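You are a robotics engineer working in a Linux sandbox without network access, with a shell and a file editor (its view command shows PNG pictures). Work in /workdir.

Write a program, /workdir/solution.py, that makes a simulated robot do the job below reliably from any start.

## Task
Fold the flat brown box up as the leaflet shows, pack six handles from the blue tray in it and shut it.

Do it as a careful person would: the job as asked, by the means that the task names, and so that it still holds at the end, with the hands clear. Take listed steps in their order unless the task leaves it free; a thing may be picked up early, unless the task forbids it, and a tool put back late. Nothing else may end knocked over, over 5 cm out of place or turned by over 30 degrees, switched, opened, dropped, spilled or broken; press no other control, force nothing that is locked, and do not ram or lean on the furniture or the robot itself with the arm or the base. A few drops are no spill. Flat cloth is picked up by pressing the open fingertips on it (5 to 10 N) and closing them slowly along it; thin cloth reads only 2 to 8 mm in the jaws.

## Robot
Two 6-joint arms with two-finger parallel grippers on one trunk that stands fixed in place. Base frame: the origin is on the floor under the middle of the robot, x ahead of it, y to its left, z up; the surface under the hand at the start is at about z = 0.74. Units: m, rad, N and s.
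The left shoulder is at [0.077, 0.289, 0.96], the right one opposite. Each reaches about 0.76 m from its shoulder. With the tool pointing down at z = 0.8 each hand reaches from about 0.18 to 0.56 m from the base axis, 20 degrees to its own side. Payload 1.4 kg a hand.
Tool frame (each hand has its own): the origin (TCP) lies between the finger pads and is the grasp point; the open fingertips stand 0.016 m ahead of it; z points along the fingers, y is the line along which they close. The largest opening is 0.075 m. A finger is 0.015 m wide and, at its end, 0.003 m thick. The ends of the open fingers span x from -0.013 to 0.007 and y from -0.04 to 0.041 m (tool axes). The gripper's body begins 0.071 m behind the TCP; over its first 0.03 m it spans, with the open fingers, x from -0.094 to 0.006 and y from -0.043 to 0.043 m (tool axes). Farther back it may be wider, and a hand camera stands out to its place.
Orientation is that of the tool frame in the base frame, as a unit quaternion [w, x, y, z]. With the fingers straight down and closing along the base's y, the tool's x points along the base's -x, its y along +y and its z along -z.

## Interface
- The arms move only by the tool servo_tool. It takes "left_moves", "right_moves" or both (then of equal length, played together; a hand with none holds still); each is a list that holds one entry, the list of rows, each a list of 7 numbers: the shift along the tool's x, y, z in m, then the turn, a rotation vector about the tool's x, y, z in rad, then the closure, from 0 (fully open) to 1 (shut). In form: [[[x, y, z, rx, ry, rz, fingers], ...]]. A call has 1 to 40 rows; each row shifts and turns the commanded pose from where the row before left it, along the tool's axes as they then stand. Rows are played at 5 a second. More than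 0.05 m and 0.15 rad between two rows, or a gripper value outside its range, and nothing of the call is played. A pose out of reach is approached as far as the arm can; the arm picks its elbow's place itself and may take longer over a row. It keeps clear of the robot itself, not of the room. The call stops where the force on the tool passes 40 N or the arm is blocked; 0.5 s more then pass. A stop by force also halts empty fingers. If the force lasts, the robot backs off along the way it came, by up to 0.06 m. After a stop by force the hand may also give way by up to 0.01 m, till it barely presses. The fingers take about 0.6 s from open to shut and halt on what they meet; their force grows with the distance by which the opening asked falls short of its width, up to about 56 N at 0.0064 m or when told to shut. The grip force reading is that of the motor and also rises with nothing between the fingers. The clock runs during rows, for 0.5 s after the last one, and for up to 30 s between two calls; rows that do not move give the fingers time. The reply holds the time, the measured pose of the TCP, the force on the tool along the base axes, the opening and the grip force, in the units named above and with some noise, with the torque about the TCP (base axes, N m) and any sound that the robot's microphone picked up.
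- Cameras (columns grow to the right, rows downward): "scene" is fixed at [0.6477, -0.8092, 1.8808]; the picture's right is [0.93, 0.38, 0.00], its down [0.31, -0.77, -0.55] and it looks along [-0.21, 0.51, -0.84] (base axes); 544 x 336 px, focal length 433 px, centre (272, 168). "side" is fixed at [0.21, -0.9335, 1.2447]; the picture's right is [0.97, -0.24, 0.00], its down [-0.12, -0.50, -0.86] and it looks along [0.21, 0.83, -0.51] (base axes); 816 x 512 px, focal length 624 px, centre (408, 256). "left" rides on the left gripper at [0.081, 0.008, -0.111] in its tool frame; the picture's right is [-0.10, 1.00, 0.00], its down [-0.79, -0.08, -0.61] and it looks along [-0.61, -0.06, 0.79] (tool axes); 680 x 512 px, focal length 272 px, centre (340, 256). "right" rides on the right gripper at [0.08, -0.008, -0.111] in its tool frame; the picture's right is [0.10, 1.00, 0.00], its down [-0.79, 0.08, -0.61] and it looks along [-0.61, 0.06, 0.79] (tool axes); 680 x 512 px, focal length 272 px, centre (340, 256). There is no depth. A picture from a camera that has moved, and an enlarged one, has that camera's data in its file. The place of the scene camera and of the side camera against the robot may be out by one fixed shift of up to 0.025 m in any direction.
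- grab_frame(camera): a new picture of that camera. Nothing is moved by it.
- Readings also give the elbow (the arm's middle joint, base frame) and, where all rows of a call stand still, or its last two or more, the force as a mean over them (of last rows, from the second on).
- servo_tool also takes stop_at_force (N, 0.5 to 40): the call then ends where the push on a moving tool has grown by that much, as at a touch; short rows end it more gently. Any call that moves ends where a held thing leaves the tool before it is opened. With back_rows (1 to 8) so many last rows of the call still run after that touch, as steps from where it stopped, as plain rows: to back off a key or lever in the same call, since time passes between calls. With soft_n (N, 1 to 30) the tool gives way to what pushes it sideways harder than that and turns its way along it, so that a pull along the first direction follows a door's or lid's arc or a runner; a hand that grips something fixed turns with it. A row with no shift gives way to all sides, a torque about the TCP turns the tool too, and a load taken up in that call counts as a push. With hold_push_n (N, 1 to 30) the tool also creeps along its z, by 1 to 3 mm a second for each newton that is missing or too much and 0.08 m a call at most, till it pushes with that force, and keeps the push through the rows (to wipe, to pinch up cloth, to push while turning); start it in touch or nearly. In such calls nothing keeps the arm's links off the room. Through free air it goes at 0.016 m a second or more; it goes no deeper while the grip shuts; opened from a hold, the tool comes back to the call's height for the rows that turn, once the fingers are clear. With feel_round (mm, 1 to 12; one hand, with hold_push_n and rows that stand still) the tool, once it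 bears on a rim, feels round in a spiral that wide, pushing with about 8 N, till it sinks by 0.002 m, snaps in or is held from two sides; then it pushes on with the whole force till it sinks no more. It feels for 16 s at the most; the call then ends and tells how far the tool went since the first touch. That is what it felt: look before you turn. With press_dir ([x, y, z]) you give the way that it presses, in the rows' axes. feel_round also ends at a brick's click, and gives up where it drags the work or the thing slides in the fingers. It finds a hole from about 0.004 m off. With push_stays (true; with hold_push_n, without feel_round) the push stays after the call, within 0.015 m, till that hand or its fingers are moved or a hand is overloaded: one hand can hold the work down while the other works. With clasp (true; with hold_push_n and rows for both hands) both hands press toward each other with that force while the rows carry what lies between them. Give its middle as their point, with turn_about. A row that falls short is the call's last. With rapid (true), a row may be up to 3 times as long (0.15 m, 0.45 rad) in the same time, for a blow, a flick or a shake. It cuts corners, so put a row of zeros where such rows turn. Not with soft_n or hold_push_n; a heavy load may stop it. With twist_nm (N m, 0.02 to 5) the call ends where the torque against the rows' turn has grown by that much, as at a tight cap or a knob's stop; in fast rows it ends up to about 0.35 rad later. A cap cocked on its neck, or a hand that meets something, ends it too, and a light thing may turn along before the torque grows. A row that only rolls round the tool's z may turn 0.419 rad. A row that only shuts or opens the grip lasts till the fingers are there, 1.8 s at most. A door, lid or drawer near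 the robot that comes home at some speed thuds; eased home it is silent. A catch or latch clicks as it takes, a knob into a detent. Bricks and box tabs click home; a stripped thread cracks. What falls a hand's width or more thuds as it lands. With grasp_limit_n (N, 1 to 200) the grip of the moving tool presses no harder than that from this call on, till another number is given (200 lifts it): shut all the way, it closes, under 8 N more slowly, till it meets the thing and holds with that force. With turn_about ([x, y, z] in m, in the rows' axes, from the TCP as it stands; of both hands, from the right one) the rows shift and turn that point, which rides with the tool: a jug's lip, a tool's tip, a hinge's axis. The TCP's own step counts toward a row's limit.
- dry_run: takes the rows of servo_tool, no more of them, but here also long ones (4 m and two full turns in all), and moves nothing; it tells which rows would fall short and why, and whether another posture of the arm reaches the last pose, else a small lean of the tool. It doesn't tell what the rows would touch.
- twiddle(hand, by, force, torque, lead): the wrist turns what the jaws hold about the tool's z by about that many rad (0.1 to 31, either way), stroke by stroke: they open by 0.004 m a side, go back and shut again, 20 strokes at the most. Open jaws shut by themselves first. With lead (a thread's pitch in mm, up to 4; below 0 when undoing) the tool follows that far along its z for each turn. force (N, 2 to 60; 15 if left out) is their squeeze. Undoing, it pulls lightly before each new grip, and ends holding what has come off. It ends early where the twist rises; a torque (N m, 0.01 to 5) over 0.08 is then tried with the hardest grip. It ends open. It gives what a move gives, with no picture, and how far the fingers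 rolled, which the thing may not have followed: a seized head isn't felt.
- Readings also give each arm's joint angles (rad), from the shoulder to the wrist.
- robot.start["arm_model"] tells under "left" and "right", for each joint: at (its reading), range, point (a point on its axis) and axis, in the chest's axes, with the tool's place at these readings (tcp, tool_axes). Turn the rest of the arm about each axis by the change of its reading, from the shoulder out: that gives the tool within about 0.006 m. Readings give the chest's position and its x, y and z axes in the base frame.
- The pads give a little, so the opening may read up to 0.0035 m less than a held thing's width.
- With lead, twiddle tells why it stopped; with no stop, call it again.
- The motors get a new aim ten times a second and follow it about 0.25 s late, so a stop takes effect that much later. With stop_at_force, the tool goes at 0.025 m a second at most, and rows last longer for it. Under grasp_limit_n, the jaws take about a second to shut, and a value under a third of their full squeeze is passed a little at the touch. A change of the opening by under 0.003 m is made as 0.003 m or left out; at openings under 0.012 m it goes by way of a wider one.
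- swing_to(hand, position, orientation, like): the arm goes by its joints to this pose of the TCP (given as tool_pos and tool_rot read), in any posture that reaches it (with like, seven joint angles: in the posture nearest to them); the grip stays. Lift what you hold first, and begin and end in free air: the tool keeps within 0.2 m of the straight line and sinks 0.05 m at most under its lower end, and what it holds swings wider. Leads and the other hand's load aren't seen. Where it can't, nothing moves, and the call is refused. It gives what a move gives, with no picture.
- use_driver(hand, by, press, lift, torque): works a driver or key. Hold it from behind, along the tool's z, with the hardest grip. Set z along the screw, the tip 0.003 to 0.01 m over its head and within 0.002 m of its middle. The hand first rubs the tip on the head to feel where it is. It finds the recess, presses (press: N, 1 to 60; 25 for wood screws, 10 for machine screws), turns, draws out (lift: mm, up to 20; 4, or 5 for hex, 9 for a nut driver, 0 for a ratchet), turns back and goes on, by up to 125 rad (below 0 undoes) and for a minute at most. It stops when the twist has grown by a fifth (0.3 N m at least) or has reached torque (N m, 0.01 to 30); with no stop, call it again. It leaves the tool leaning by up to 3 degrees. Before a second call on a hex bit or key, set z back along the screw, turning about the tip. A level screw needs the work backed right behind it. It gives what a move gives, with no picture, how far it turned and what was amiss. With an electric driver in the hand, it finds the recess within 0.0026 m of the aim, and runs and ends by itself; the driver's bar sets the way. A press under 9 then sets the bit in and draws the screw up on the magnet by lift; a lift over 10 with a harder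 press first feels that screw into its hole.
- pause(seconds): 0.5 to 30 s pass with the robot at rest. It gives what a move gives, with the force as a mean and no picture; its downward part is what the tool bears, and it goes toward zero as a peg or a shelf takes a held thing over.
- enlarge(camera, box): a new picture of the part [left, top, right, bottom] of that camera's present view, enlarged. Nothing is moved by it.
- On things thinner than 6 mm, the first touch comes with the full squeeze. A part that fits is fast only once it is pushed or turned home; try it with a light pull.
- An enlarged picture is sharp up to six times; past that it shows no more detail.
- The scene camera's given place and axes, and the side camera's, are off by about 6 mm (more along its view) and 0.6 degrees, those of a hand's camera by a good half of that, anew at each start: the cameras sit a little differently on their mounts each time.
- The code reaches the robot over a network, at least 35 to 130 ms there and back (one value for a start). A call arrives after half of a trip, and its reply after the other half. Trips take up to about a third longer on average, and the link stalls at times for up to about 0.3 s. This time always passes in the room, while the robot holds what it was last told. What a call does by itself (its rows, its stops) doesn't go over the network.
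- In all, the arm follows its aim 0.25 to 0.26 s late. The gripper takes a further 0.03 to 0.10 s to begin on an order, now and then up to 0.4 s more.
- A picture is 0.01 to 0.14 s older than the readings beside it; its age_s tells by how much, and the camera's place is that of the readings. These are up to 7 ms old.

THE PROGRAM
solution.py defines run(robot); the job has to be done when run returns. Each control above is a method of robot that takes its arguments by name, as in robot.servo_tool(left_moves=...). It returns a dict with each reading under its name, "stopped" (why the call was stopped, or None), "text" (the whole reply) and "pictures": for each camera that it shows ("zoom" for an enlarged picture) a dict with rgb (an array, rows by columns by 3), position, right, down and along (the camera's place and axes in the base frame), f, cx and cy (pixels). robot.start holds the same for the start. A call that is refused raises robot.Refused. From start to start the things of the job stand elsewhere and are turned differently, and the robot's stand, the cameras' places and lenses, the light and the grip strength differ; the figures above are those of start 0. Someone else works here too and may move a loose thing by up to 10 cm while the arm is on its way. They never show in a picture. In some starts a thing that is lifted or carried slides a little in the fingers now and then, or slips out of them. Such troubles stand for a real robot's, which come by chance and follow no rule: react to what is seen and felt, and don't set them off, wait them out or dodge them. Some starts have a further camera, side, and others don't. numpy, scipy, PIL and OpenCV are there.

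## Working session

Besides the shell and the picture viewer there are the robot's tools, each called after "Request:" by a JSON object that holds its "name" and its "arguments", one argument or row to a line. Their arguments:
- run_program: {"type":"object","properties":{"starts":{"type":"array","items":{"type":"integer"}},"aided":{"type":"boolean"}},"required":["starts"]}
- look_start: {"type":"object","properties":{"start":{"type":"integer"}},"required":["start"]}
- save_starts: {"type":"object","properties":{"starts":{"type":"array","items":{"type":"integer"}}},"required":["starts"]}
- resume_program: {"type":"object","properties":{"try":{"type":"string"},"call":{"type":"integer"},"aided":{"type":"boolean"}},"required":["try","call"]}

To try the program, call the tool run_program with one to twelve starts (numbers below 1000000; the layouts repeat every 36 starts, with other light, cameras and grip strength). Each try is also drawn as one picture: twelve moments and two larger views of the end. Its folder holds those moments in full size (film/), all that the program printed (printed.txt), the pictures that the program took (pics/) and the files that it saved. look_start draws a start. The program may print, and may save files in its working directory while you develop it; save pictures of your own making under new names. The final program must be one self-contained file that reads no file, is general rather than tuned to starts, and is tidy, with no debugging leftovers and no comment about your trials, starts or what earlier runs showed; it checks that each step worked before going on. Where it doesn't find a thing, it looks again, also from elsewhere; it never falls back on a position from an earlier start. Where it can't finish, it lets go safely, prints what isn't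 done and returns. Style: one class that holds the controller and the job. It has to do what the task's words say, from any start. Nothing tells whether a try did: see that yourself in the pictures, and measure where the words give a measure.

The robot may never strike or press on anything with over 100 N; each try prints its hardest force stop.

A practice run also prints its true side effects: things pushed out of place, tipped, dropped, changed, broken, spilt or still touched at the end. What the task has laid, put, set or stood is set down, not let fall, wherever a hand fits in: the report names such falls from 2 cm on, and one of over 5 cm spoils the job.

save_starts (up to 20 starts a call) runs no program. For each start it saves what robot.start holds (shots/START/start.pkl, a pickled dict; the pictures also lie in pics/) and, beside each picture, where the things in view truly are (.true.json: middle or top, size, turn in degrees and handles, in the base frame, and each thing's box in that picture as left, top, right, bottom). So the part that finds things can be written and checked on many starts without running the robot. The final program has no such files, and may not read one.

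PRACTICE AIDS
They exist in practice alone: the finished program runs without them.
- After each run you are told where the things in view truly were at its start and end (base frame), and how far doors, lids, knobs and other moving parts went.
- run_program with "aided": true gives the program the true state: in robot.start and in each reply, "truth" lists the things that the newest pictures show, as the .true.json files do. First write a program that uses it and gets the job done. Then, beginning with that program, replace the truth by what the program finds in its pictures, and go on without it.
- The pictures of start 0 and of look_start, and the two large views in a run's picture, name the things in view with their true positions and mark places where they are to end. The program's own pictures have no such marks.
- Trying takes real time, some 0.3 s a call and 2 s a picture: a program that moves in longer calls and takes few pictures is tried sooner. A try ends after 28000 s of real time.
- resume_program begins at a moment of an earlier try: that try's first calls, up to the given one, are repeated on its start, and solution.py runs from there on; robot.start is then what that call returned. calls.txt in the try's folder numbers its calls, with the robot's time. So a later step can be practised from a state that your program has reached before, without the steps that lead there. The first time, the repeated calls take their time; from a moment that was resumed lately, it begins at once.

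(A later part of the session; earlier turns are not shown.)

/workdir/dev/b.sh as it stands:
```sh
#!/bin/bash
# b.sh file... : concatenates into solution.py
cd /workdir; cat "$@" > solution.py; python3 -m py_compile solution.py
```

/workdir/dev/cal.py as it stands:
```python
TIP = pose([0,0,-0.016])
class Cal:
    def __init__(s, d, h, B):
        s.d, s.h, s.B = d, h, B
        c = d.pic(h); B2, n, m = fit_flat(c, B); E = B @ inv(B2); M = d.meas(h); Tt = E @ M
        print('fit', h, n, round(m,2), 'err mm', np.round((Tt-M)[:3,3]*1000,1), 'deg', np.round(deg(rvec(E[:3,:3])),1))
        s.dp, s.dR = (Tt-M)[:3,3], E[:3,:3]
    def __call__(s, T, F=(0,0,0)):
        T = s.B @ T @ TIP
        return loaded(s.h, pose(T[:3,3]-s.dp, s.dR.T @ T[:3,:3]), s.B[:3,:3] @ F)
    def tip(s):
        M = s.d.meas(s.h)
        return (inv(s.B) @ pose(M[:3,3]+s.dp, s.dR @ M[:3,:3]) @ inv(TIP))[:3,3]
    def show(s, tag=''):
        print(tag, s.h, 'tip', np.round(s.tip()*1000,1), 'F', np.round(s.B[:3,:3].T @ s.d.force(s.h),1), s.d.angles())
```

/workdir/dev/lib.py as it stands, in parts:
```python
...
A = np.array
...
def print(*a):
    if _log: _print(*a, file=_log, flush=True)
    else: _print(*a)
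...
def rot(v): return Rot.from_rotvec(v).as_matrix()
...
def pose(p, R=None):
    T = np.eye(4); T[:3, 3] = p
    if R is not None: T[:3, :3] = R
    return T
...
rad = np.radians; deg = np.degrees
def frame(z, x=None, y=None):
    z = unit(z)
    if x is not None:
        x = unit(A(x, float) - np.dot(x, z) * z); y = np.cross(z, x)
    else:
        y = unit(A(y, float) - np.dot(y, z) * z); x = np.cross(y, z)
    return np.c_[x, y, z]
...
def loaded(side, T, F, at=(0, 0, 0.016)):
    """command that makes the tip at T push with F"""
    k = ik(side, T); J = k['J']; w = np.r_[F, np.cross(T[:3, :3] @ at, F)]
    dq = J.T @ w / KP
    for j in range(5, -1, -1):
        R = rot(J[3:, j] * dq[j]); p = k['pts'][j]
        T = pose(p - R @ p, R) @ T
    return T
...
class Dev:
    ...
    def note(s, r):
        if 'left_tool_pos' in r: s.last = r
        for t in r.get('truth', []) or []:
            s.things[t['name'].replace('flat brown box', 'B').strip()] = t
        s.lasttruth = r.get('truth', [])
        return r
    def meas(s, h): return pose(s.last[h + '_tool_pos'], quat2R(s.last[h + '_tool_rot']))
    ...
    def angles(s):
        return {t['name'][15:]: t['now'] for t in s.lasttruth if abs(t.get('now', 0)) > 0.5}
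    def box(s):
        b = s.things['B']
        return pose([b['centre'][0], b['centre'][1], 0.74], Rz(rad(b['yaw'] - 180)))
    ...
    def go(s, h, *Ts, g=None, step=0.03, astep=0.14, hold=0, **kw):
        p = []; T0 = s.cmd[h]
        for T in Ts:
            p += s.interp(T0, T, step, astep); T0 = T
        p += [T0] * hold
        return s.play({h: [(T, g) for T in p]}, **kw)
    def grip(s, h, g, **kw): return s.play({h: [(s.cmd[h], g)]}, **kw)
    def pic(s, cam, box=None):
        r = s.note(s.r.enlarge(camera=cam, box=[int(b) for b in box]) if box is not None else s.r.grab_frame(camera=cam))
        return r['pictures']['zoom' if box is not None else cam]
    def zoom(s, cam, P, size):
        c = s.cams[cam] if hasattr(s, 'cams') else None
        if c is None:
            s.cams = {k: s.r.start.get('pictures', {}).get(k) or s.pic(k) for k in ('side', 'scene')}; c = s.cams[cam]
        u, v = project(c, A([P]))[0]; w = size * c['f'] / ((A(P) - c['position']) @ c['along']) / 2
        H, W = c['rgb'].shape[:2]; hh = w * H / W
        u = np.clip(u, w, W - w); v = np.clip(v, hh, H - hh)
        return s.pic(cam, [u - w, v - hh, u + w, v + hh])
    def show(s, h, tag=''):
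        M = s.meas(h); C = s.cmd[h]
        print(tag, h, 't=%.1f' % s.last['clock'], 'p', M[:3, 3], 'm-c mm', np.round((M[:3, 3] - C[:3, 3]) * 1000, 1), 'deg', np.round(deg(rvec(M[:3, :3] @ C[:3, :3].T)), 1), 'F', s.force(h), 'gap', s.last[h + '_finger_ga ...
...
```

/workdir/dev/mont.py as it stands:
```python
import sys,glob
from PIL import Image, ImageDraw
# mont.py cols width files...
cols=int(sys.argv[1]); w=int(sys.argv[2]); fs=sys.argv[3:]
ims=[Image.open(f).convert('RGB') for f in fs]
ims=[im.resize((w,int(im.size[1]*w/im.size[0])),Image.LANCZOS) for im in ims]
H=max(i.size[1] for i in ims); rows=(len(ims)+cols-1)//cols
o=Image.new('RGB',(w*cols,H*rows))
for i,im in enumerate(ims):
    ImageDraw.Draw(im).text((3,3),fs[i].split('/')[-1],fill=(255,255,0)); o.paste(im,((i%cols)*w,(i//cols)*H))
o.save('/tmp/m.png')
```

Request:
{"name": "run_program", "arguments": {
  "starts": [12],
  "aided": true
}}

```text
start 12: the program ran to its end; ended at 21 s after 19 calls; force stops 0; side effects: none; picture: runs/013_start12/film.png
truly, at the start (base frame, m): flat brown box middle [0.395, -0.096, 0.741], turned -176.0 degrees; handle middle [0.409, 0.228, 0.757], turned -89.0 degrees; flat brown box inside top [0.395, -0.097, 0.743], turned -176.0 degrees; handle middle [0.579, 0.219, 0.757], turned -85.0 degrees; handle middle [0.405, 0.156, 0.757], turned -99.0 degrees; handle middle [0.49, 0.152, 0.757], turned -88.0 degrees; handle middle [0.494, 0.224, 0.757], turned -96.0 degrees; handle middle [0.575, 0.147, 0.757], turned -95.0 degrees; flat brown box right front ear middle [0.278, 0.0, 0.741], turned to -0.0 degrees (shut 90.0, open 0.0); flat brown box right side middle [0.284, -0.103, 0.741], turned to 0.0 degrees (shut 90.0, open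 0.0); flat brown box front wall middle [0.388, 0.005, 0.741], turned to -0.0 degrees (shut 90.0, open 0.0); flat brown box wall top middle [0.386, 0.032, 0.741], turned to -0.0 degrees (shut 90.0, open 0.0); flat brown box inner wall middle [0.385, 0.059, 0.741], turned to 0.0 degrees (shut 90.0, open 0.0); blue tray middle [0.492, 0.187, 0.746], turned -93.0 degrees; flat brown box right back ear middle [0.291, -0.203, 0.741], turned to 0.0 degrees (shut 90.0, open 0.0); flat brown box back wall middle [0.401, -0.196, 0.741], turned to -0.0 degrees (shut 90.0, open 0.0)
truly, at the end (base frame, m): flat brown box middle [0.4, -0.095, 0.742], turned -177.0 degrees; handle middle [0.409, 0.228, 0.757], turned -89.0 degrees; flat brown box inside top [0.4, -0.096, 0.743], turned -177.0 degrees; handle middle [0.579, 0.219, 0.757], turned -85.0 degrees; handle middle [0.405, 0.156, 0.757], turned -99.0 degrees; handle middle [0.49, 0.152, 0.757], turned -88.0 degrees; handle middle [0.494, 0.224, 0.757], turned -96.0 degrees; handle middle [0.575, 0.147, 0.757], turned -95.0 degrees; flat brown box left side middle [0.511, -0.089, 0.742], turned to 0.2 degrees (shut 90.0, open 0.0); flat brown box left back ear middle [0.516, -0.189, 0.742], turned to 0.1 degrees (shut 90.0, open 0.0); flat brown box left front ear middle [0.505, 0.013, 0.742], turned to 0.1 degrees (shut 90.0, open 0.0); flat brown box back wall middle [0.405, -0.195, 0.742], turned to -0.0 degrees (shut 90.0, open 0.0); flat brown box front wall middle [0.395, 0.006, 0.742], turned to 0.0 degrees (shut 90.0, open 0.0); flat brown box wall top middle [0.394, 0.033, 0.742], turned to -0.0 degrees (shut 90.0, open 0.0); flat brown box inner wall middle [0.392, 0.06, 0.742], turned to -0.0 degrees (shut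 90.0, open 0.0); box leaflet middle [0.708, -0.165, 0.873], turned -94.0 degrees
truly, parts that move: flat brown box right front ear turns from 90 (shut) to 0 (open) degrees: -0 at the start, -0 to -0 on the way, -0 at the end; flat brown box right side turns from 90 (shut) to 0 (open) degrees: 0 at the start, 0 to 0 on the way, 0 at the end; flat brown box front wall turns from 90 (shut) to 0 (open) degrees: -0 at the start, -0 to -0 on the way, 0 at the end; flat brown box wall top turns from 90 (shut) to 0 (open) degrees: -0 at the start, -0 to -0 on the way, -0 at the end; flat brown box inner wall turns from 90 (shut) to 0 (open) degrees: 0 at the start, 0 to 0 on the way, -0 at the end; flat brown box right back ear turns from 90 (shut) to 0 (open) degrees: 0 at the start, 0 to 0 on the way, 0 at the end; flat brown box back wall turns from 90 (shut) to 0 (open) degrees: -0 at the start, -0 to -0 on the way, -0 at the end; flat brown box left side turns from 90 (shut) to 0 (open) degrees: 0 at the start, 0 to 7.1 on the way, 0.2 at the end
```

```bash
cd /workdir; cat runs/013_start12/log.txt; python3 dev/mont.py 3 600 runs/013_start12/pics/*zoom.png
```

```text
fit right 130 0.16 err mm [-2.2  2.6 -0.1] deg [0.1 0.1 1.9]
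fit right 113 0.19 err mm [-2.1  1.7  0.7] deg [0.1 0.1 1.9]
press right tip [105.6   0.8   1.8] F [0.5 0.7 9.6] {}
shut right tip [101.2   1.9   2.1] F [0.5 0.5 9.5] {}
 right t=9.8 p [ 0.4988 -0.0889  0.7574] m-c mm [13.2  3.3 35.5] deg [ 0.3 -3.3  0. ] F [0.47 0.53 9.51] gap 0.0615
3 right tip [101.9   1.9   4.8] F [ 2.3  1.4 10.4] {'left side': 7.1}
 right t=11.6 p [ 0.4979 -0.0891  0.7601] m-c mm [11.7  3.2 32.7] deg [ 0.9 -2.6  0.1] F [ 2.19  1.52 10.39] gap 0.0612
{'name': 'flat brown box', 'centre': [0.397, -0.095, 0.741], 'size': [0.173, 0.153, 0.003], 'yaw': -177.0, 'tilt': 0, 'foot_top_z': [0.74, 0.743]}
8 right tip [95.4  1.5  5.7] F [0.9 1.4 9.6] {}
 right t=13.5 p [ 0.4903 -0.0898  0.7609] m-c mm [11.1  4.7 31. ] deg [ 0.4 -3.   0.2] F [0.77 1.5  9.56] gap 0.0422
{'name': 'flat brown box', 'centre': [0.399, -0.095, 0.741], 'size': [0.173, 0.153, 0.003], 'yaw': -177.0, 'tilt': 0, 'foot_top_z': [0.74, 0.743]}
15 right tip [85.4  1.2  3.3] F [-1.7  0.6  8.6] {}
 right t=15.9 p [ 0.4789 -0.0908  0.7583] m-c mm [ 9.5  6.8 26.2] deg [ 0.3 -2.7  0.2] F [-1.72  0.47  8.63] gap 0.0
{'name': 'flat brown box', 'centre': [0.409, -0.093, 0.741], 'size': [0.173, 0.153, 0.003], 'yaw': -178.0, 'tilt': 0, 'foot_top_z': [0.74, 0.743]}
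25 right tip [85.1  1.8  3.2] F [0.8 1.8 6.7] {}
 right t=17.8 p [ 0.4759 -0.0906  0.7574] m-c mm [19.5 11.5 24.9] deg [ 1.5 -4.9  0.2] F [0.71 1.89 6.66] gap 0.0
{'name': 'flat brown box', 'centre': [0.409, -0.094, 0.741], 'size': [0.173, 0.153, 0.003], 'yaw': -178.0, 'tilt': 0, 'foot_top_z': [0.74, 0.743]}
away right tip [107.5  -0.4  60.1] F [-1.7 -0.7  0.3] {}
{'name': 'flat brown box', 'centre': [0.4, -0.095, 0.742], 'size': [0.173, 0.153, 0.003], 'yaw': -177.0, 'tilt': 0, 'foot_top_z': [0.74, 0.743]}
```

View /tmp/m.png

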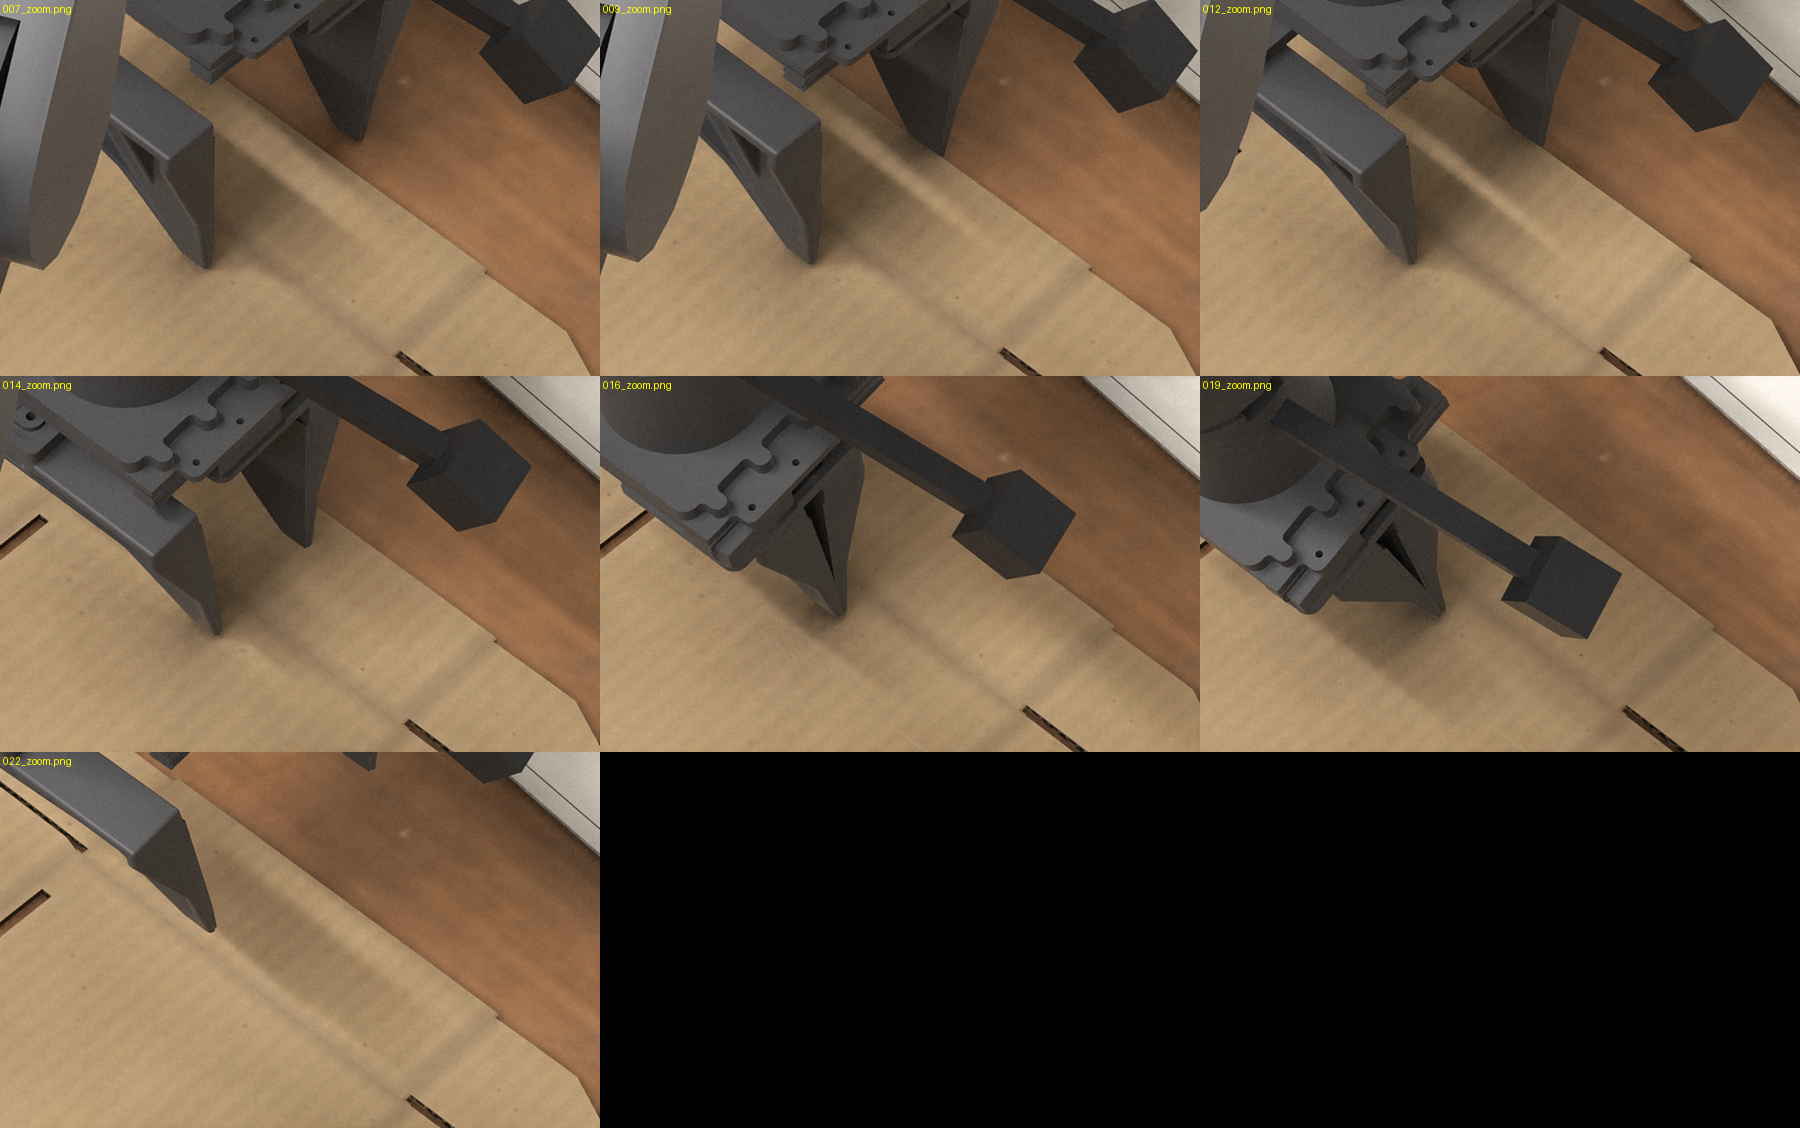

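```bash
cd /workdir; cat > dev/e5.py <<'EOF'
def run(robot):
    d = Dev(robot); h='right'
    def P(ui, v, zi, w, phi):
        phi = rad(phi); e = A([np.cos(phi),0,np.sin(phi)])
        return pose(A([ui,v,zi])+e*w/2, frame([np.sin(phi),0,-np.cos(phi)], x=[0,-1,0]))
    def C(T, F, y=0):
        T = cr.B@T@TIP
        return loaded(h, pose(T[:3,3]-cr.dp, cr.dR.T@T[:3,:3]), A(F,float), at=(0,y,0.016))
    def roll():
        M = d.meas(h); z = cr.B[:3,:3].T@cr.dR@M[:3,2]; return np.round(deg(np.arctan2(z[0],-z[2])),1)
    for N,Pz,ui,n in ((3,8,0.076,2),(6,10,0.076,2),(10,15,0.076,2),(16,20,0.076,2),(6,10,0.07,2)):
        print('--- trial',N,Pz,ui,n)
        B = d.box(); Z = (B@[0.11,0,0.02,1])[:3]
        d.go(h, B@P(ui,0,0.02,0.074,-2)@TIP, g=0, hold=2); cr = Cal(d,h,B)
        w0 = 0.1344-ui
        d.go(h, C(P(ui,0,0.005,w0+0.008,-2),[0,0,0]), g=1-(w0+0.008)/0.075)
        d.go(h, C(P(ui,0,0.0027,w0+0.008,-3),[0,0,-Pz]), hold=1, step=0.01); cr.show('press'); print(roll())
        d.go(h, C(P(ui,0,0.0027,w0,-3),[0,0,-Pz]), g=1, hold=3, grasp_limit_n=N); cr.show('shut'); print(roll(), d.last['right_finger_gap'], d.last['right_grasp_force'])
        L=0.048; path=[]
        for phi in np.linspace(-3,20,n+1)[1:]:
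            a=0.0865-ui; c=np.cos(rad(phi)); w=a*c+np.sqrt(L*L-a*a*(1-c*c))
            path.append(C(P(ui,0,0.0027,w,phi),[0,0,-Pz],w/2))
        d.go(h,*path, astep=0.14); cr.show('rolled'); print(roll(), d.last['right_finger_gap'], d.last['right_grasp_force']); d.zoom('side', Z, 0.2)
        d.grip(h, 0); d.go(h, cr(P(0.07,0,0.05,0.074,10)), hold=1); cr.show('away'); print(d.things['B'])
        if abs(d.angles().get('left side',0))>1:
            d.go(h, cr(P(0.125,0,0.04,0,0)), cr(P(0.125,0,0.0027,0,0),[0,0,-6]), g=1, hold=3); d.go(h, cr(P(0.125,0,0.04,0,0))); cr.show('flattened')
EOF
dev/b.sh dev/lib.py dev/vis0.py dev/cal.py dev/e5.py
```

```text
(no output)
```

Request:
{"name": "run_program", "arguments": {
  "starts": [12],
  "aided": true
}}

```text
start 12: the program ran to its end; ended at 73 s after 51 calls; force stops 0; side effects: none; picture: runs/014_start12/film.png
truly, at the start (base frame, m): flat brown box middle [0.395, -0.096, 0.741], turned -176.0 degrees; handle middle [0.409, 0.228, 0.757], turned -89.0 degrees; flat brown box inside top [0.395, -0.097, 0.743], turned -176.0 degrees; handle middle [0.579, 0.219, 0.757], turned -85.0 degrees; handle middle [0.405, 0.156, 0.757], turned -99.0 degrees; handle middle [0.49, 0.152, 0.757], turned -88.0 degrees; handle middle [0.494, 0.224, 0.757], turned -96.0 degrees; handle middle [0.575, 0.147, 0.757], turned -95.0 degrees; flat brown box right front ear middle [0.278, 0.0, 0.741], turned to -0.0 degrees (shut 90.0, open 0.0); flat brown box right side middle [0.284, -0.103, 0.741], turned to 0.0 degrees (shut 90.0, open 0.0); flat brown box front wall middle [0.388, 0.005, 0.741], turned to -0.0 degrees (shut 90.0, open 0.0); flat brown box wall top middle [0.386, 0.032, 0.741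], turned to -0.0 degrees (shut 90.0, open 0.0); flat brown box inner wall middle [0.385, 0.059, 0.741], turned to 0.0 degrees (shut 90.0, open 0.0); blue tray middle [0.492, 0.187, 0.746], turned -93.0 degrees; flat brown box right back ear middle [0.291, -0.203, 0.741], turned to 0.0 degrees (shut 90.0, open 0.0); flat brown box back wall middle [0.401, -0.196, 0.741], turned to -0.0 degrees (shut 90.0, open 0.0)
truly, at the end (base frame, m): flat brown box middle [0.377, -0.098, 0.741], turned -176.0 degrees; handle middle [0.409, 0.228, 0.757], turned -89.0 degrees; flat brown box inside top [0.377, -0.099, 0.743], turned -176.0 degrees; handle middle [0.579, 0.219, 0.757], turned -85.0 degrees; handle middle [0.405, 0.156, 0.757], turned -99.0 degrees; handle middle [0.49, 0.152, 0.757], turned -88.0 degrees; handle middle [0.494, 0.224, 0.757], turned -96.0 degrees; handle middle [0.575, 0.147, 0.757], turned -95.0 degrees; flat brown box left side middle [0.487, -0.09, 0.744], turned to 6.3 degrees (shut 90.0, open 0.0); flat brown box left front ear middle [0.48, 0.012, 0.744], turned to 0.5 degrees (shut 90.0, open 0.0); flat brown box left back ear middle [0.494, -0.19, 0.744], turned to 0.5 degrees (shut 90.0, open 0.0); flat brown box front wall middle [0.37, 0.003, 0.742], turned to 0.0 degrees (shut 90.0, open 0.0); flat brown box back wall middle [0.384, -0.198, 0.742], turned to 0.0 degrees (shut 90.0, open 0.0); flat brown box wall top middle [0.368, 0.03, 0.742], turned to -0.0 degrees (shut 90.0, open 0.0); flat brown box inner wall middle [0.366, 0.057, 0.742], turned to -0.0 degrees (shut 90.0, open 0.0); flat brown box left lid wing middle [0.491, -0.289, 0.742], turned to 0.3 degrees (shut 90.0, open 0.0)
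truly, parts that move: flat brown box right front ear turns from 90 (shut) to 0 (open) degrees: -0 at the start, -0 to -0 on the way, -0 at the end; flat brown box right side turns from 90 (shut) to 0 (open) degrees: 0 at the start, 0 to 0 on the way, 0 at the end; flat brown box front wall turns from 90 (shut) to 0 (open) degrees: -0 at the start, -0 to 0.2 on the way, 0 at the end; flat brown box wall top turns from 90 (shut) to 0 (open) degrees: -0 at the start, -0 to -0 on the way, -0 at the end; flat brown box inner wall turns from 90 (shut) to 0 (open) degrees: 0 at the start, 0 to 0 on the way, -0 at the end; flat brown box right back ear turns from 90 (shut) to 0 (open) degrees: 0 at the start, 0 to 0 on the way, 0 at the end; flat brown box back wall turns from 90 (shut) to 0 (open) degrees: -0 at the start, -0 to 0.6 on the way, 0 at the end; flat brown box left side turns from 90 (shut) to 0 (open) degrees: 0 at the start, 0 to 24.3 on the way, 6.3 at the end
```

```bash
cd /workdir; R=$(ls -d runs/* | tail -1); cat $R/log.txt; python3 dev/mont.py 3 500 $R/pics/*zoom.png
```

```text
--- trial 3 8 0.076 2
fit right 115 0.22 err mm [-2.2  2.2  0.1] deg [0.1 0.2 1.9]
press right tip [108.4   2.4   1.4] F [-2.  -1.3  7.4] {}
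-2.9
shut right tip [104.6   2.8   1.9] F [5.4 3.  7.9] {}
-2.9 0.0544 6.5
rolled right tip [98.3  2.4  8.2] F [-2.3 -1.4  5.8] {}
18.7 0.0326 0.1
away right tip [105.    0.8  57.3] F [-3.9 -1.7 -0.6] {}
{'name': 'flat brown box', 'centre': [0.396, -0.095, 0.741], 'size': [0.173, 0.153, 0.003], 'yaw': -177.0, 'tilt': 0, 'foot_top_z': [0.74, 0.743]}
--- trial 6 10 0.076 2
fit right 120 0.17 err mm [-2.9  0.9  0.5] deg [0.1 0.1 1.3]
press right tip [107.6   0.9   1.6] F [-7.3 -3.6  9.8] {}
-3.2
shut right tip [105.3   1.9   1.6] F [1.4 0.7 9.8] {}
-2.9 0.051 5.1
rolled right tip [96.8  2.3  7. ] F [-2.4  0.   6.5] {}
18.9 0.0241 0.1
away right tip [105.5   0.8  58.1] F [-2.4 -0.9  0.3] {}
{'name': 'flat brown box', 'centre': [0.396, -0.094, 0.741], 'size': [0.173, 0.153, 0.003], 'yaw': -177.0, 'tilt': 0, 'foot_top_z': [0.74, 0.743]}
--- trial 10 15 0.076 2
fit right 119 0.21 err mm [-2.8  1.8 -0.1] deg [-0.1  0.2  1.3]
press right tip [108.9   2.3  -0.2] F [-0.1 -0.2 15. ] {}
-3.2
shut right tip [103.7   3.4   0.1] F [ 2.4  1.1 15.1] {}
-3.3 0.053 7.2
rolled right tip [97.3  2.9  7.4] F [-2.7  1.1 14.1] {'left side': 3.0}
18.7 0.0367 0.0
away right tip [105.7   0.8  57.4] F [-1.3 -1.2  0.9] {'left side': 3.0}
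{'name': 'flat brown box', 'centre': [0.392, -0.096, 0.741], 'size': [0.173, 0.153, 0.003], 'yaw': -177.0, 'tilt': 0, 'foot_top_z': [0.74, 0.743]}
flattened right tip [123.6  -1.   39.6] F [-6.1 -2.9  0.5] {'left side': 3.0}
--- trial 16 20 0.076 2
fit right 105 0.23 err mm [-2.1  0.4  0.4] deg [0.1 0.  1.6]
press right tip [108.   -0.8  -0.2] F [-3.  -1.9 19.2] {'left side': 3.0}
-3.1
shut right tip [104.9   0.   -0.2] F [ 0.6 -0.3 19.7] {'left side': 3.0}
-3.5 0.0527 10.9
rolled right tip [105.7   0.6   8.6] F [-0.5 -1.7 16.8] {'left side': 24.3}
20.3 0.0445 12.4
away right tip [106.1  -1.3  55.7] F [ 2.3  2.  -0.1] {'left side': 6.8}
{'name': 'flat brown box', 'centre': [0.367, -0.102, 0.741], 'size': [0.173, 0.153, 0.003], 'yaw': -174.0, 'tilt': 0, 'foot_top_z': [0.74, 0.743]}
flattened right tip [124.2  -1.1  37.8] F [ 7.8  4.1 -1.3] {'left side': 5.8}
--- trial 6 10 0.07 2
fit right 85 0.21 err mm [-2.8 -3.8  1.5] deg [-0.1  0.3  1.1]
press right tip [105.9  -1.2   2.1] F [-2.  -1.5  9.7] {'left side': 5.8}
-2.9
shut right tip [101.8  -0.5   2.8] F [ 3.2  1.5 10.7] {'left side': 5.9}
-3.0 0.0588 7.2
rolled right tip [96.1 -0.1 10.4] F [0.7 1.3 7.9] {'left side': 7.7}
19.3 0.0388 0.0
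away right tip [103.5  -2.2  55.1] F [-1.8 -0.6 -0.8] {'left side': 7.7}
{'name': 'flat brown box', 'centre': [0.374, -0.098, 0.742], 'size': [0.173, 0.153, 0.003], 'yaw': -176.0, 'tilt': 0, 'foot_top_z': [0.74, 0.743]}
flattened right tip [125.7   2.1  41. ] F [ 5.8  3.4 -0.5] {'left side': 6.3}
```

```bash
cd /workdir; cat > dev/e6.py <<'EOF'
def run(robot):
    d = Dev(robot); h='right'
    def P(ui, v, zi, w, phi):
        phi = rad(phi); e = A([np.cos(phi),0,np.sin(phi)])
        return pose(A([ui,v,zi])+e*w/2, frame([np.sin(phi),0,-np.cos(phi)], x=[0,-1,0]))
    def C(T, F, y=0):
        T = cr.B@T@TIP
        return loaded(h, pose(T[:3,3]-cr.dp, cr.dR.T@T[:3,:3]), cr.B[:3,:3]@A(F,float), at=(0,y,0.016))
    def roll():
        M = d.meas(h); z = cr.B[:3,:3].T@cr.dR@M[:3,2]; return np.round(deg(np.arctan2(z[0],-z[2])),1)
    def st(tag):
        cr.show(tag); print('    roll',roll(), 'gap',d.last['right_finger_gap'], 'grip',d.last['right_grasp_force'], 't', d.last['clock'], 'box', d.things['B']['centre'], d.things['B']['yaw'], d.things['B']['tilt'])
    ui=0.076; L=0.048; N,Pz=18,22
    B = d.box(); Z = (B@[0.11,0,0.02,1])[:3]
    d.go(h, B@P(ui,0,0.02,0.074,-2)@TIP, g=0, hold=2); cr = Cal(d,h,B); d.zoom('side', Z, 0.25)
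    for top,wait in ((20,0),(30,0),(30,8),(50,0),(50,0),(50,0)):
        print('--- trial',top,wait)
        cr.B = d.box(); f0 = rad(d.angles().get('left side',0))
        w0 = 0.0865+L*np.cos(f0)-ui; hh = L*np.sin(f0)
        d.go(h, C(P(ui,0,0.03,w0+0.008,-2),[0,0,0]), g=1-(w0+0.008)/0.075, hold=1)
        d.go(h, C(P(ui,0,0.005,w0+0.008,-2),[0,0,0]), C(P(ui,0,0.0027,w0+0.008,-3),[0,0,-Pz]), hold=1, step=0.015); st('press')
        d.go(h, C(P(ui,0,0.0027,w0-0.002,-3),[0,0,-Pz]), g=1, hold=3, grasp_limit_n=N); st('shut')
        path=[]
        if d.last['right_finger_gap']>0.02:
            for phi in np.linspace(-3,top,top//10+1)[1:]:
                a=0.0865-ui; c=np.cos(rad(phi)); s_=np.sin(rad(phi)); w=a*c+np.sqrt(L*L-(hh+a*s_)**2)-0.002
                path.append(C(P(ui,0,0.0027,w,phi),[0,0,-Pz],w/2))
            d.go(h,*path, astep=0.14); st('rolled')
        else: phi=0
        d.zoom('side', Z, 0.25)
        if wait: d.note(robot.pause(seconds=wait)); st('waited')
        w = d.last['right_finger_gap']
        d.go(h, C(P(ui,0,0.0027,w,phi),[0,0,-5],w/2)); 
        d.go(h, C(P(ui,0,0.006,w+0.012,phi),[0,0,0],w/2), g=1-(w+0.012)/0.075, hold=1); st('opened')
        d.go(h, cr(P(ui,0,0.06,0.07,0)), g=0, hold=1); st('away')
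        if w<0.02: break
EOF
dev/b.sh dev/lib.py dev/vis0.py dev/cal.py dev/e6.py
```

```text
(no output)
```

Request:
{"name": "run_program", "arguments": {
  "starts": [12],
  "aided": true
}}

```text
start 12: the program ran to its end; ended at 61 s after 36 calls; force stops 0; side effects: none; picture: runs/015_start12/film.png
truly, at the start (base frame, m): flat brown box middle [0.395, -0.096, 0.741], turned -176.0 degrees; handle middle [0.409, 0.228, 0.757], turned -89.0 degrees; flat brown box inside top [0.395, -0.097, 0.743], turned -176.0 degrees; handle middle [0.579, 0.219, 0.757], turned -85.0 degrees; handle middle [0.405, 0.156, 0.757], turned -99.0 degrees; handle middle [0.49, 0.152, 0.757], turned -88.0 degrees; handle middle [0.494, 0.224, 0.757], turned -96.0 degrees; handle middle [0.575, 0.147, 0.757], turned -95.0 degrees; flat brown box right front ear middle [0.278, 0.0, 0.741], turned to -0.0 degrees (shut 90.0, open 0.0); flat brown box right side middle [0.284, -0.103, 0.741], turned to 0.0 degrees (shut 90.0, open 0.0); flat brown box front wall middle [0.388, 0.005, 0.741], turned to -0.0 degrees (shut 90.0, open 0.0); flat brown box wall top middle [0.386, 0.032, 0.741], turned to -0.0 degrees (shut 90.0, open 0.0); flat brown box inner wall middle [0.385, 0.059, 0.741], turned to 0.0 degrees (shut 90.0, open 0.0); blue tray middle [0.492, 0.187, 0.746], turned -93.0 degrees; flat brown box right back ear middle [0.291, -0.203, 0.741], turned to 0.0 degrees (shut 90.0, open 0.0); flat brown box back wall middle [0.401, -0.196, 0.741], turned to -0.0 degrees (shut 90.0, open 0.0)
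truly, at the end (base frame, m): flat brown box middle [0.378, -0.1, 0.741], turned -175.0 degrees; handle middle [0.409, 0.228, 0.757], turned -89.0 degrees; flat brown box inside top [0.378, -0.102, 0.743], turned -175.0 degrees; handle middle [0.579, 0.219, 0.757], turned -85.0 degrees; handle middle [0.405, 0.156, 0.757], turned -99.0 degrees; handle middle [0.49, 0.152, 0.757], turned -88.0 degrees; handle middle [0.494, 0.224, 0.757], turned -96.0 degrees; handle middle [0.575, 0.147, 0.757], turned -95.0 degrees; flat brown box left side middle [0.471, -0.091, 0.765], turned to 74.2 degrees (shut 90.0, open 0.0); flat brown box left back ear middle [0.48, -0.191, 0.764], turned to -0.9 degrees (shut 90.0, open 0.0); flat brown box left front ear middle [0.462, 0.011, 0.764], turned to -0.9 degrees (shut 90.0, open 0.0); flat brown box front wall middle [0.369, 0.0, 0.742], turned to 0.1 degrees (shut 90.0, open 0.0); flat brown box back wall middle [0.387, -0.2, 0.741], turned to 0.0 degrees (shut 90.0, open 0.0); flat brown box wall top middle [0.367, 0.028, 0.742], turned to -0.0 degrees (shut 90.0, open 0.0); flat brown box inner wall middle [0.364, 0.055, 0.742], turned to -0.0 degrees (shut 90.0, open 0.0); flat brown box left lid wing middle [0.496, -0.289, 0.742], turned to 0.1 degrees (shut 90.0, open 0.0)
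truly, parts that move: flat brown box right front ear turns from 90 (shut) to 0 (open) degrees: -0 at the start, -0 to -0 on the way, -0 at the end; flat brown box right side turns from 90 (shut) to 0 (open) degrees: 0 at the start, 0 to 0.1 on the way, 0.1 at the end; flat brown box front wall turns from 90 (shut) to 0 (open) degrees: -0 at the start, -0 to 0.2 on the way, 0.1 at the end; flat brown box wall top turns from 90 (shut) to 0 (open) degrees: -0 at the start, -0 to -0 on the way, -0 at the end; flat brown box inner wall turns from 90 (shut) to 0 (open) degrees: 0 at the start, 0 to 0 on the way, -0 at the end; flat brown box right back ear turns from 90 (shut) to 0 (open) degrees: 0 at the start, 0 to 0 on the way, 0 at the end; flat brown box back wall turns from 90 (shut) to 0 (open) degrees: -0 at the start, -0 to 0.1 on the way, 0 at the end; flat brown box left side turns from 90 (shut) to 0 (open) degrees: 0 at the start, 0 to 137.4 on the way, 74.2 at the end
```

```bash
cd /workdir; R=$(ls -d runs/* | tail -1); cat $R/log.txt; python3 dev/mont.py 3 500 $R/pics/*zoom.png
```

```text
fit right 118 0.19 err mm [-2.2  2.   0.5] deg [0.  0.1 1.9]
--- trial 20 0
press right tip [106.9   1.8  -0.6] F [-3.7 -0.9 20.3] {}
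    roll -3.2 gap 0.0666 grip 0.0 t 7.3 box [0.395, -0.095, 0.741] -176.0 0
shut right tip [103.4   2.   -0.5] F [ 0.2  0.5 20.8] {}
    roll -3.4 gap 0.0541 grip 14.8 t 9.2 box [0.396, -0.095, 0.741] -176.0 0
rolled right tip [103.3   4.4   8.1] F [-0.2 -2.2 18.9] {'left side': 24.4}
    roll 19.8 gap 0.0462 grip 7.2 t 11.2 box [0.396, -0.095, 0.741] -176.0 0
opened right tip [103.5  -0.6  17.7] F [-0.1 -0.2 -0.3] {'left side': 7.8}
    roll 20.0 gap 0.0581 grip 0.1 t 14.2 box [0.392, -0.097, 0.741] -176.0 0
away right tip [110.8  -0.7  62.4] F [-2.9 -0.4 -0.3] {'left side': 7.8}
    roll 0.3 gap 0.0751 grip 0.0 t 15.6 box [0.392, -0.097, 0.741] -176.0 0
--- trial 30 0
press right tip [106.    1.1  -0.6] F [-5.5  0.1 22.1] {'left side': 7.8}
    roll -3.4 gap 0.0656 grip 0.2 t 19.3 box [0.392, -0.096, 0.741] -176.0 0
shut right tip [102.    3.2  -0.7] F [ 2.2  1.  21. ] {'left side': 7.8}
    roll -3.3 gap 0.0547 grip 14.2 t 21.2 box [0.393, -0.096, 0.741] -176.0 0
rolled right tip [95.6  2.8 10.7] F [ 1.6 -0.4 20.5] {'left side': 45.4}
    roll 28.7 gap 0.05 grip 5.1 t 22.6 box [0.393, -0.096, 0.741] -176.0 0
opened right tip [103.4   0.4  23. ] F [ 1.6  0.9 -1.5] {'left side': 18.8}
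    roll 30.3 gap 0.0619 grip 0.1 t 26.6 box [0.388, -0.097, 0.741] -176.0 0
away right tip [112.2   0.7  59.6] F [ 6.4  3.6 -0.3] {'left side': 18.8}
    roll 0.3 gap 0.0748 grip 0.1 t 28.4 box [0.388, -0.097, 0.741] -176.0 0
--- trial 30 8
press right tip [106.3   1.5  -0.4] F [-2.3  0.5 21. ] {'left side': 18.8}
    roll -3.6 gap 0.0626 grip 0.1 t 32.2 box [0.388, -0.097, 0.741] -176.0 0
shut right tip [101.5   3.1  -0.4] F [ 2.   0.9 21.6] {'left side': 18.7}
    roll -3.4 gap 0.0513 grip 14.2 t 33.6 box [0.389, -0.097, 0.741] -176.0 0
rolled right tip [94.9  3.3  9.7] F [ 2.5  0.8 20. ] {'left side': 55.6}
    roll 28.5 gap 0.0452 grip 5.0 t 35.0 box [0.389, -0.097, 0.741] -176.0 0
waited right tip [97.5  3.3  9.2] F [ 1.5  0.2 18.6] {'left side': 53.8}
    roll 29.4 gap 0.0418 grip 14.8 t 43.7 box [0.388, -0.097, 0.741] -176.0 0
opened right tip [98.  -1.2 19.7] F [-0.8 -0.1 -0.7] {'left side': 29.0}
    roll 29.8 gap 0.0541 grip 0.1 t 46.1 box [0.384, -0.098, 0.741] -175.0 0
away right tip [111.5   0.7  61.9] F [7.  3.2 0. ] {'left side': 29.0}
    roll 0.3 gap 0.0751 grip 0.1 t 47.8 box [0.384, -0.098, 0.741] -175.0 0
--- trial 50 0
press right tip [103.7  -0.4  -0.6] F [-6.1  0.  21.4] {'left side': 29.0}
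    roll -3.5 gap 0.0602 grip 0.0 t 51.6 box [0.384, -0.098, 0.741] -175.0 0
shut right tip [98.1 -0.6 -0.4] F [ 2.1  1.1 21.5] {'left side': 35.6}
    roll -3.8 gap 0.0456 grip 6.1 t 53.1 box [0.385, -0.098, 0.741] -175.0 0
rolled right tip [77.1 -0.1  1.8] F [-1.7  0.2 19.4] {'left side': 125.4}
    roll 46.2 gap 0.0133 grip 0.1 t 55.2 box [0.385, -0.098, 0.741] -175.0 0
opened right tip [86.4  0.5 15.6] F [0.8 0.1 0.7] {'left side': 105.5, 'left back ear': -0.9, 'left front ear': -0.9}
    roll 50.5 gap 0.0258 grip 0.8 t 58.4 box [0.38, -0.1, 0.741] -175.0 0
away right tip [111.1   0.9  61.2] F [-6.9 -2.6 -0.7] {'left side': 74.2, 'left back ear': -0.9, 'left front ear': -0.9}
    roll 0.1 gap 0.0748 grip 0.2 t 60.7 box [0.378, -0.1, 0.741] -175.0 0
```

```bash
cd /workdir; tail -3 runs/015_start12/calls.txt | cut -c1-200; cat > dev/e7.py <<'EOF'
def run(robot):
    d = Dev(robot); h='right'; d.pic('side')
    def P(ui, v, zi, w, phi):
        phi = rad(phi); e = A([np.cos(phi),0,np.sin(phi)])
        return pose(A([ui,v,zi])+e*w/2, frame([np.sin(phi),0,-np.cos(phi)], x=[0,-1,0]))
    cr = Cal.__new__(Cal); cr.d=d; cr.h=h; cr.dp=A([-.0022,.002,.0005]); cr.dR=rot(rad([0,0.1,1.9])); cr.B=B=d.box()
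    def st(tag):
        cr.show(tag); print('    gap',d.last['right_finger_gap'], 'grip',d.last['right_grasp_force'], 't', d.last['clock'], 'box', d.things['B']['centre'], d.things['B']['yaw'], d.things['B']['tilt'])
    Z = (B@[0.09,0,0.02,1])[:3]; d.zoom('side', Z, 0.3)
    ui=0.08
    for top,wait in ((0,1),(0,10),(20,1),(20,10),(45,1),(45,10),(45,25)):
        print('--- trial',top,wait); cr.B=d.box()
        d.go(h, cr(P(0.065,0,0.06,0.05,0)), g=1/3)
        d.go(h, cr(P(0.065,0,0.02,0.05,0)), cr(P(0.08,0,0.02,0.012,0)), g=None)
        d.go(h, cr(P(0.08,0,0.012,0.003,0)), g=1, hold=2, grasp_limit_n=30)
        d.go(h, cr(P(0.083,0,0.005,0.003,0),[0,0,-3]), cr(P(0.083,0,0.005,0.003,top),[0,0,-3])); st('folded')
        d.note(robot.pause(seconds=wait)); st('waited'); d.zoom('side', Z, 0.3)
        d.go(h, cr(P(0.083,0,0.008,0.003,0)))
        d.go(h, cr(P(0.07,0,0.01,0.05,0)), g=1/3, hold=2)
        d.go(h, cr(P(0.07,0,0.06,0.05,0))); st('away')
EOF
dev/b.sh dev/lib.py dev/vis0.py dev/cal.py dev/e7.py
```

```text
34 57.2 s servo_tool
35 58.4 s servo_tool
36 60.7 s servo_tool
```

Request:
{"name": "resume_program", "arguments": {
  "try": "015_start12",
  "call": 36,
  "aided": true
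}}

```text
start 12: the program ran to its end; ended at 187 s after 67 calls; force stops 0; side effects: none; picture: runs/016_start12/film.png
truly, at the start (base frame, m): flat brown box middle [0.395, -0.096, 0.741], turned -176.0 degrees; handle middle [0.409, 0.228, 0.757], turned -89.0 degrees; flat brown box inside top [0.395, -0.097, 0.743], turned -176.0 degrees; handle middle [0.579, 0.219, 0.757], turned -85.0 degrees; handle middle [0.405, 0.156, 0.757], turned -99.0 degrees; handle middle [0.49, 0.152, 0.757], turned -88.0 degrees; handle middle [0.494, 0.224, 0.757], turned -96.0 degrees; handle middle [0.575, 0.147, 0.757], turned -95.0 degrees; flat brown box right front ear middle [0.278, 0.0, 0.741], turned to -0.0 degrees (shut 90.0, open 0.0); flat brown box right side middle [0.284, -0.103, 0.741], turned to 0.0 degrees (shut 90.0, open 0.0); flat brown box front wall middle [0.388, 0.005, 0.741], turned to -0.0 degrees (shut 90.0, open 0.0); flat brown box wall top middle [0.386, 0.032, 0.741], turned to -0.0 degrees (shut 90.0, open 0.0); flat brown box inner wall middle [0.385, 0.059, 0.741], turned to 0.0 degrees (shut 90.0, open 0.0); blue tray middle [0.492, 0.187, 0.746], turned -93.0 degrees; flat brown box right back ear middle [0.291, -0.203, 0.741], turned to 0.0 degrees (shut 90.0, open 0.0); flat brown box back wall middle [0.401, -0.196, 0.741], turned to -0.0 degrees (shut 90.0, open 0.0)
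truly, at the end (base frame, m): flat brown box middle [0.373, -0.088, 0.742], turned -176.0 degrees; handle middle [0.409, 0.228, 0.757], turned -89.0 degrees; flat brown box inside top [0.373, -0.09, 0.743], turned -176.0 degrees; handle middle [0.579, 0.219, 0.757], turned -85.0 degrees; handle middle [0.405, 0.156, 0.757], turned -99.0 degrees; handle middle [0.49, 0.152, 0.757], turned -88.0 degrees; handle middle [0.494, 0.224, 0.757], turned -96.0 degrees; handle middle [0.575, 0.147, 0.757], turned -95.0 degrees; flat brown box left side middle [0.464, -0.082, 0.765], turned to 78.8 degrees (shut 90.0, open 0.0); flat brown box left back ear middle [0.471, -0.182, 0.765], turned to -0.8 degrees (shut 90.0, open 0.0); flat brown box left front ear middle [0.458, 0.02, 0.765], turned to -0.8 degrees (shut 90.0, open 0.0); flat brown box back wall middle [0.38, -0.189, 0.742], turned to -0.0 degrees (shut 90.0, open 0.0); flat brown box front wall middle [0.366, 0.012, 0.742], turned to 0.1 degrees (shut 90.0, open 0.0); flat brown box wall top middle [0.365, 0.04, 0.742], turned to 0.0 degrees (shut 90.0, open 0.0); flat brown box inner wall middle [0.363, 0.066, 0.742], turned to 0.0 degrees (shut 90.0, open 0.0); flat brown box left lid wing middle [0.487, -0.28, 0.742], turned to 0.1 degrees (shut 90.0, open 0.0)
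truly, parts that move: flat brown box right front ear turns from 90 (shut) to 0 (open) degrees: -0 at the start, -0 to -0 on the way, -0 at the end; flat brown box right side turns from 90 (shut) to 0 (open) degrees: 0 at the start, 0 to 0.2 on the way, 0.2 at the end; flat brown box front wall turns from 90 (shut) to 0 (open) degrees: -0 at the start, -0 to 0.2 on the way, 0.1 at the end; flat brown box wall top turns from 90 (shut) to 0 (open) degrees: -0 at the start, -0 to -0 on the way, 0 at the end; flat brown box inner wall turns from 90 (shut) to 0 (open) degrees: 0 at the start, 0 to 0 on the way, 0 at the end; flat brown box right back ear turns from 90 (shut) to 0 (open) degrees: 0 at the start, 0 to 0 on the way, 0 at the end; flat brown box back wall turns from 90 (shut) to 0 (open) degrees: -0 at the start, -0 to 0.9 on the way, -0 at the end; flat brown box left side turns from 90 (shut) to 0 (open) degrees: 0 at the start, 0 to 137.4 on the way, 78.8 at the end
```

```bash
cd /workdir; R=$(ls -d runs/* | tail -1); cat $R/log.txt; python3 dev/mont.py 4 450 $R/pics/*zoom.png
```

```text
--- trial 0 1
folded right tip [79.7 -2.2  8.3] F [-2.1 -1.   4.7] {'left side': 89.0, 'left back ear': -0.9, 'left front ear': -0.9}
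    gap 0.0024 grip 30.6 t 66.9 box [0.374, -0.1, 0.741] -175.0 0
waited right tip [79.7 -2.2  8.2] F [-1.9 -0.8  4.7] {'left side': 88.9, 'left back ear': -0.9, 'left front ear': -0.9}
    gap 0.0024 grip 30.5 t 68.5 box [0.374, -0.1, 0.741] -175.0 0
away right tip [94.2 -0.1 54.4] F [ 0.7  0.1 -0.9] {'left side': 74.2, 'left back ear': -0.9, 'left front ear': -0.9}
    gap 0.05 grip 0.1 t 71.7 box [0.375, -0.099, 0.741] -175.0 0
--- trial 0 10
folded right tip [80.7 -1.2  7.6] F [-0.5 -0.5  5. ] {'left side': 89.3, 'left back ear': -0.9, 'left front ear': -0.9}
    gap 0.0024 grip 30.7 t 76.7 box [0.372, -0.099, 0.741] -176.0 0
waited right tip [80.8 -1.2  7.6] F [-0.8 -0.5  5.1] {'left side': 89.2, 'left back ear': -0.9, 'left front ear': -0.9}
    gap 0.0024 grip 30.9 t 87.3 box [0.372, -0.099, 0.741] -176.0 0
away right tip [94.1  0.1 54.4] F [-1.4 -1.4 -1. ] {'left side': 74.2, 'left back ear': -0.9, 'left front ear': -0.9}
    gap 0.05 grip 0.1 t 90.5 box [0.374, -0.098, 0.741] -176.0 0
--- trial 20 1
folded right tip [77.6 -1.4  8.7] F [1.7 0.7 5.8] {'left side': 107.6, 'left back ear': -0.9, 'left front ear': -0.9}
    gap 0.0024 grip 30.7 t 95.3 box [0.369, -0.097, 0.741] -176.0 0
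waited right tip [77.7 -1.9  8.2] F [-1.2 -0.4  7.7] {'left side': 107.8, 'left back ear': -0.8, 'left front ear': -0.9}
    gap 0.0024 grip 30.9 t 96.9 box [0.369, -0.097, 0.741] -176.0 0
away right tip [93.5 -0.9 55.7] F [ 1.3  1.4 -1.2] {'left side': 74.2, 'left back ear': -0.8, 'left front ear': -0.8}
    gap 0.0503 grip 0.0 t 100.5 box [0.371, -0.096, 0.742] -176.0 0
--- trial 20 10
folded right tip [79.  -0.9  8.4] F [ 1.3 -0.1  7.4] {'left side': 108.1, 'left back ear': -0.8, 'left front ear': -0.8}
    gap 0.0024 grip 30.8 t 105.4 box [0.368, -0.096, 0.741] -176.0 0
waited right tip [79.2 -1.4  8.2] F [-1.3 -0.6  6.4] {'left side': 108.3, 'left back ear': -0.8, 'left front ear': -0.8}
    gap 0.0024 grip 30.2 t 116.0 box [0.368, -0.096, 0.741] -176.0 0
away right tip [93.4 -4.  55.7] F [ 0.3 -0.   0. ] {'left side': 74.2, 'left back ear': -0.8, 'left front ear': -0.8}
    gap 0.05 grip 0.1 t 119.6 box [0.368, -0.096, 0.742] -176.0 0
--- trial 45 1
folded right tip [82.8  0.2  4.2] F [1.3 0.9 3.8] {'left side': 132.9, 'left back ear': -0.8, 'left front ear': -0.8}
    gap 0.0024 grip 31.0 t 125.1 box [0.37, -0.094, 0.741] -176.0 0
waited right tip [82.8  0.3  4.2] F [0.9 0.5 3.7] {'left side': 132.9, 'left back ear': -0.8, 'left front ear': -0.8}
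    gap 0.0024 grip 30.5 t 126.7 box [0.37, -0.094, 0.741] -176.0 0
away right tip [93.6 -2.2 55. ] F [-4.  -1.9 -0.4] {'left side': 75.9, 'left back ear': -0.8, 'left front ear': -0.8}
    gap 0.0496 grip 0.0 t 130.9 box [0.369, -0.093, 0.742] -176.0 0
--- trial 45 10
folded right tip [82.   0.4  4.3] F [0.6 2.4 3.2] {'left side': 133.4, 'left back ear': -0.8, 'left front ear': -0.8}
    gap 0.0024 grip 30.3 t 136.1 box [0.37, -0.092, 0.741] -176.0 0
waited right tip [82.2  0.   4.3] F [-0.2  0.1  4.3] {'left side': 133.5, 'left back ear': -0.8, 'left front ear': -0.8}
    gap 0.0024 grip 30.9 t 146.7 box [0.37, -0.092, 0.741] -176.0 0
away right tip [95.1 -0.5 56. ] F [-0.8 -1.1 -0.6] {'left side': 77.8, 'left back ear': -0.8, 'left front ear': -0.8}
    gap 0.0503 grip 0.0 t 151.1 box [0.371, -0.09, 0.742] -176.0 0
--- trial 45 25
folded right tip [83.6  2.7  5. ] F [-0.   0.9  4. ] {'left side': 134.3, 'left back ear': -0.8, 'left front ear': -0.8}
    gap 0.0024 grip 30.9 t 156.8 box [0.375, -0.088, 0.741] -176.0 0
waited right tip [83.7  2.5  5. ] F [0.7 0.3 3.4] {'left side': 134.4, 'left back ear': -0.8, 'left front ear': -0.8}
    gap 0.0024 grip 30.4 t 182.4 box [0.375, -0.088, 0.741] -176.0 0
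away right tip [93.3 -1.3 55.4] F [-0.2 -0.3 -0.8] {'left side': 78.8, 'left back ear': -0.8, 'left front ear': -0.8}
    gap 0.0503 grip 0.1 t 186.6 box [0.373, -0.088, 0.742] -176.0 0
```

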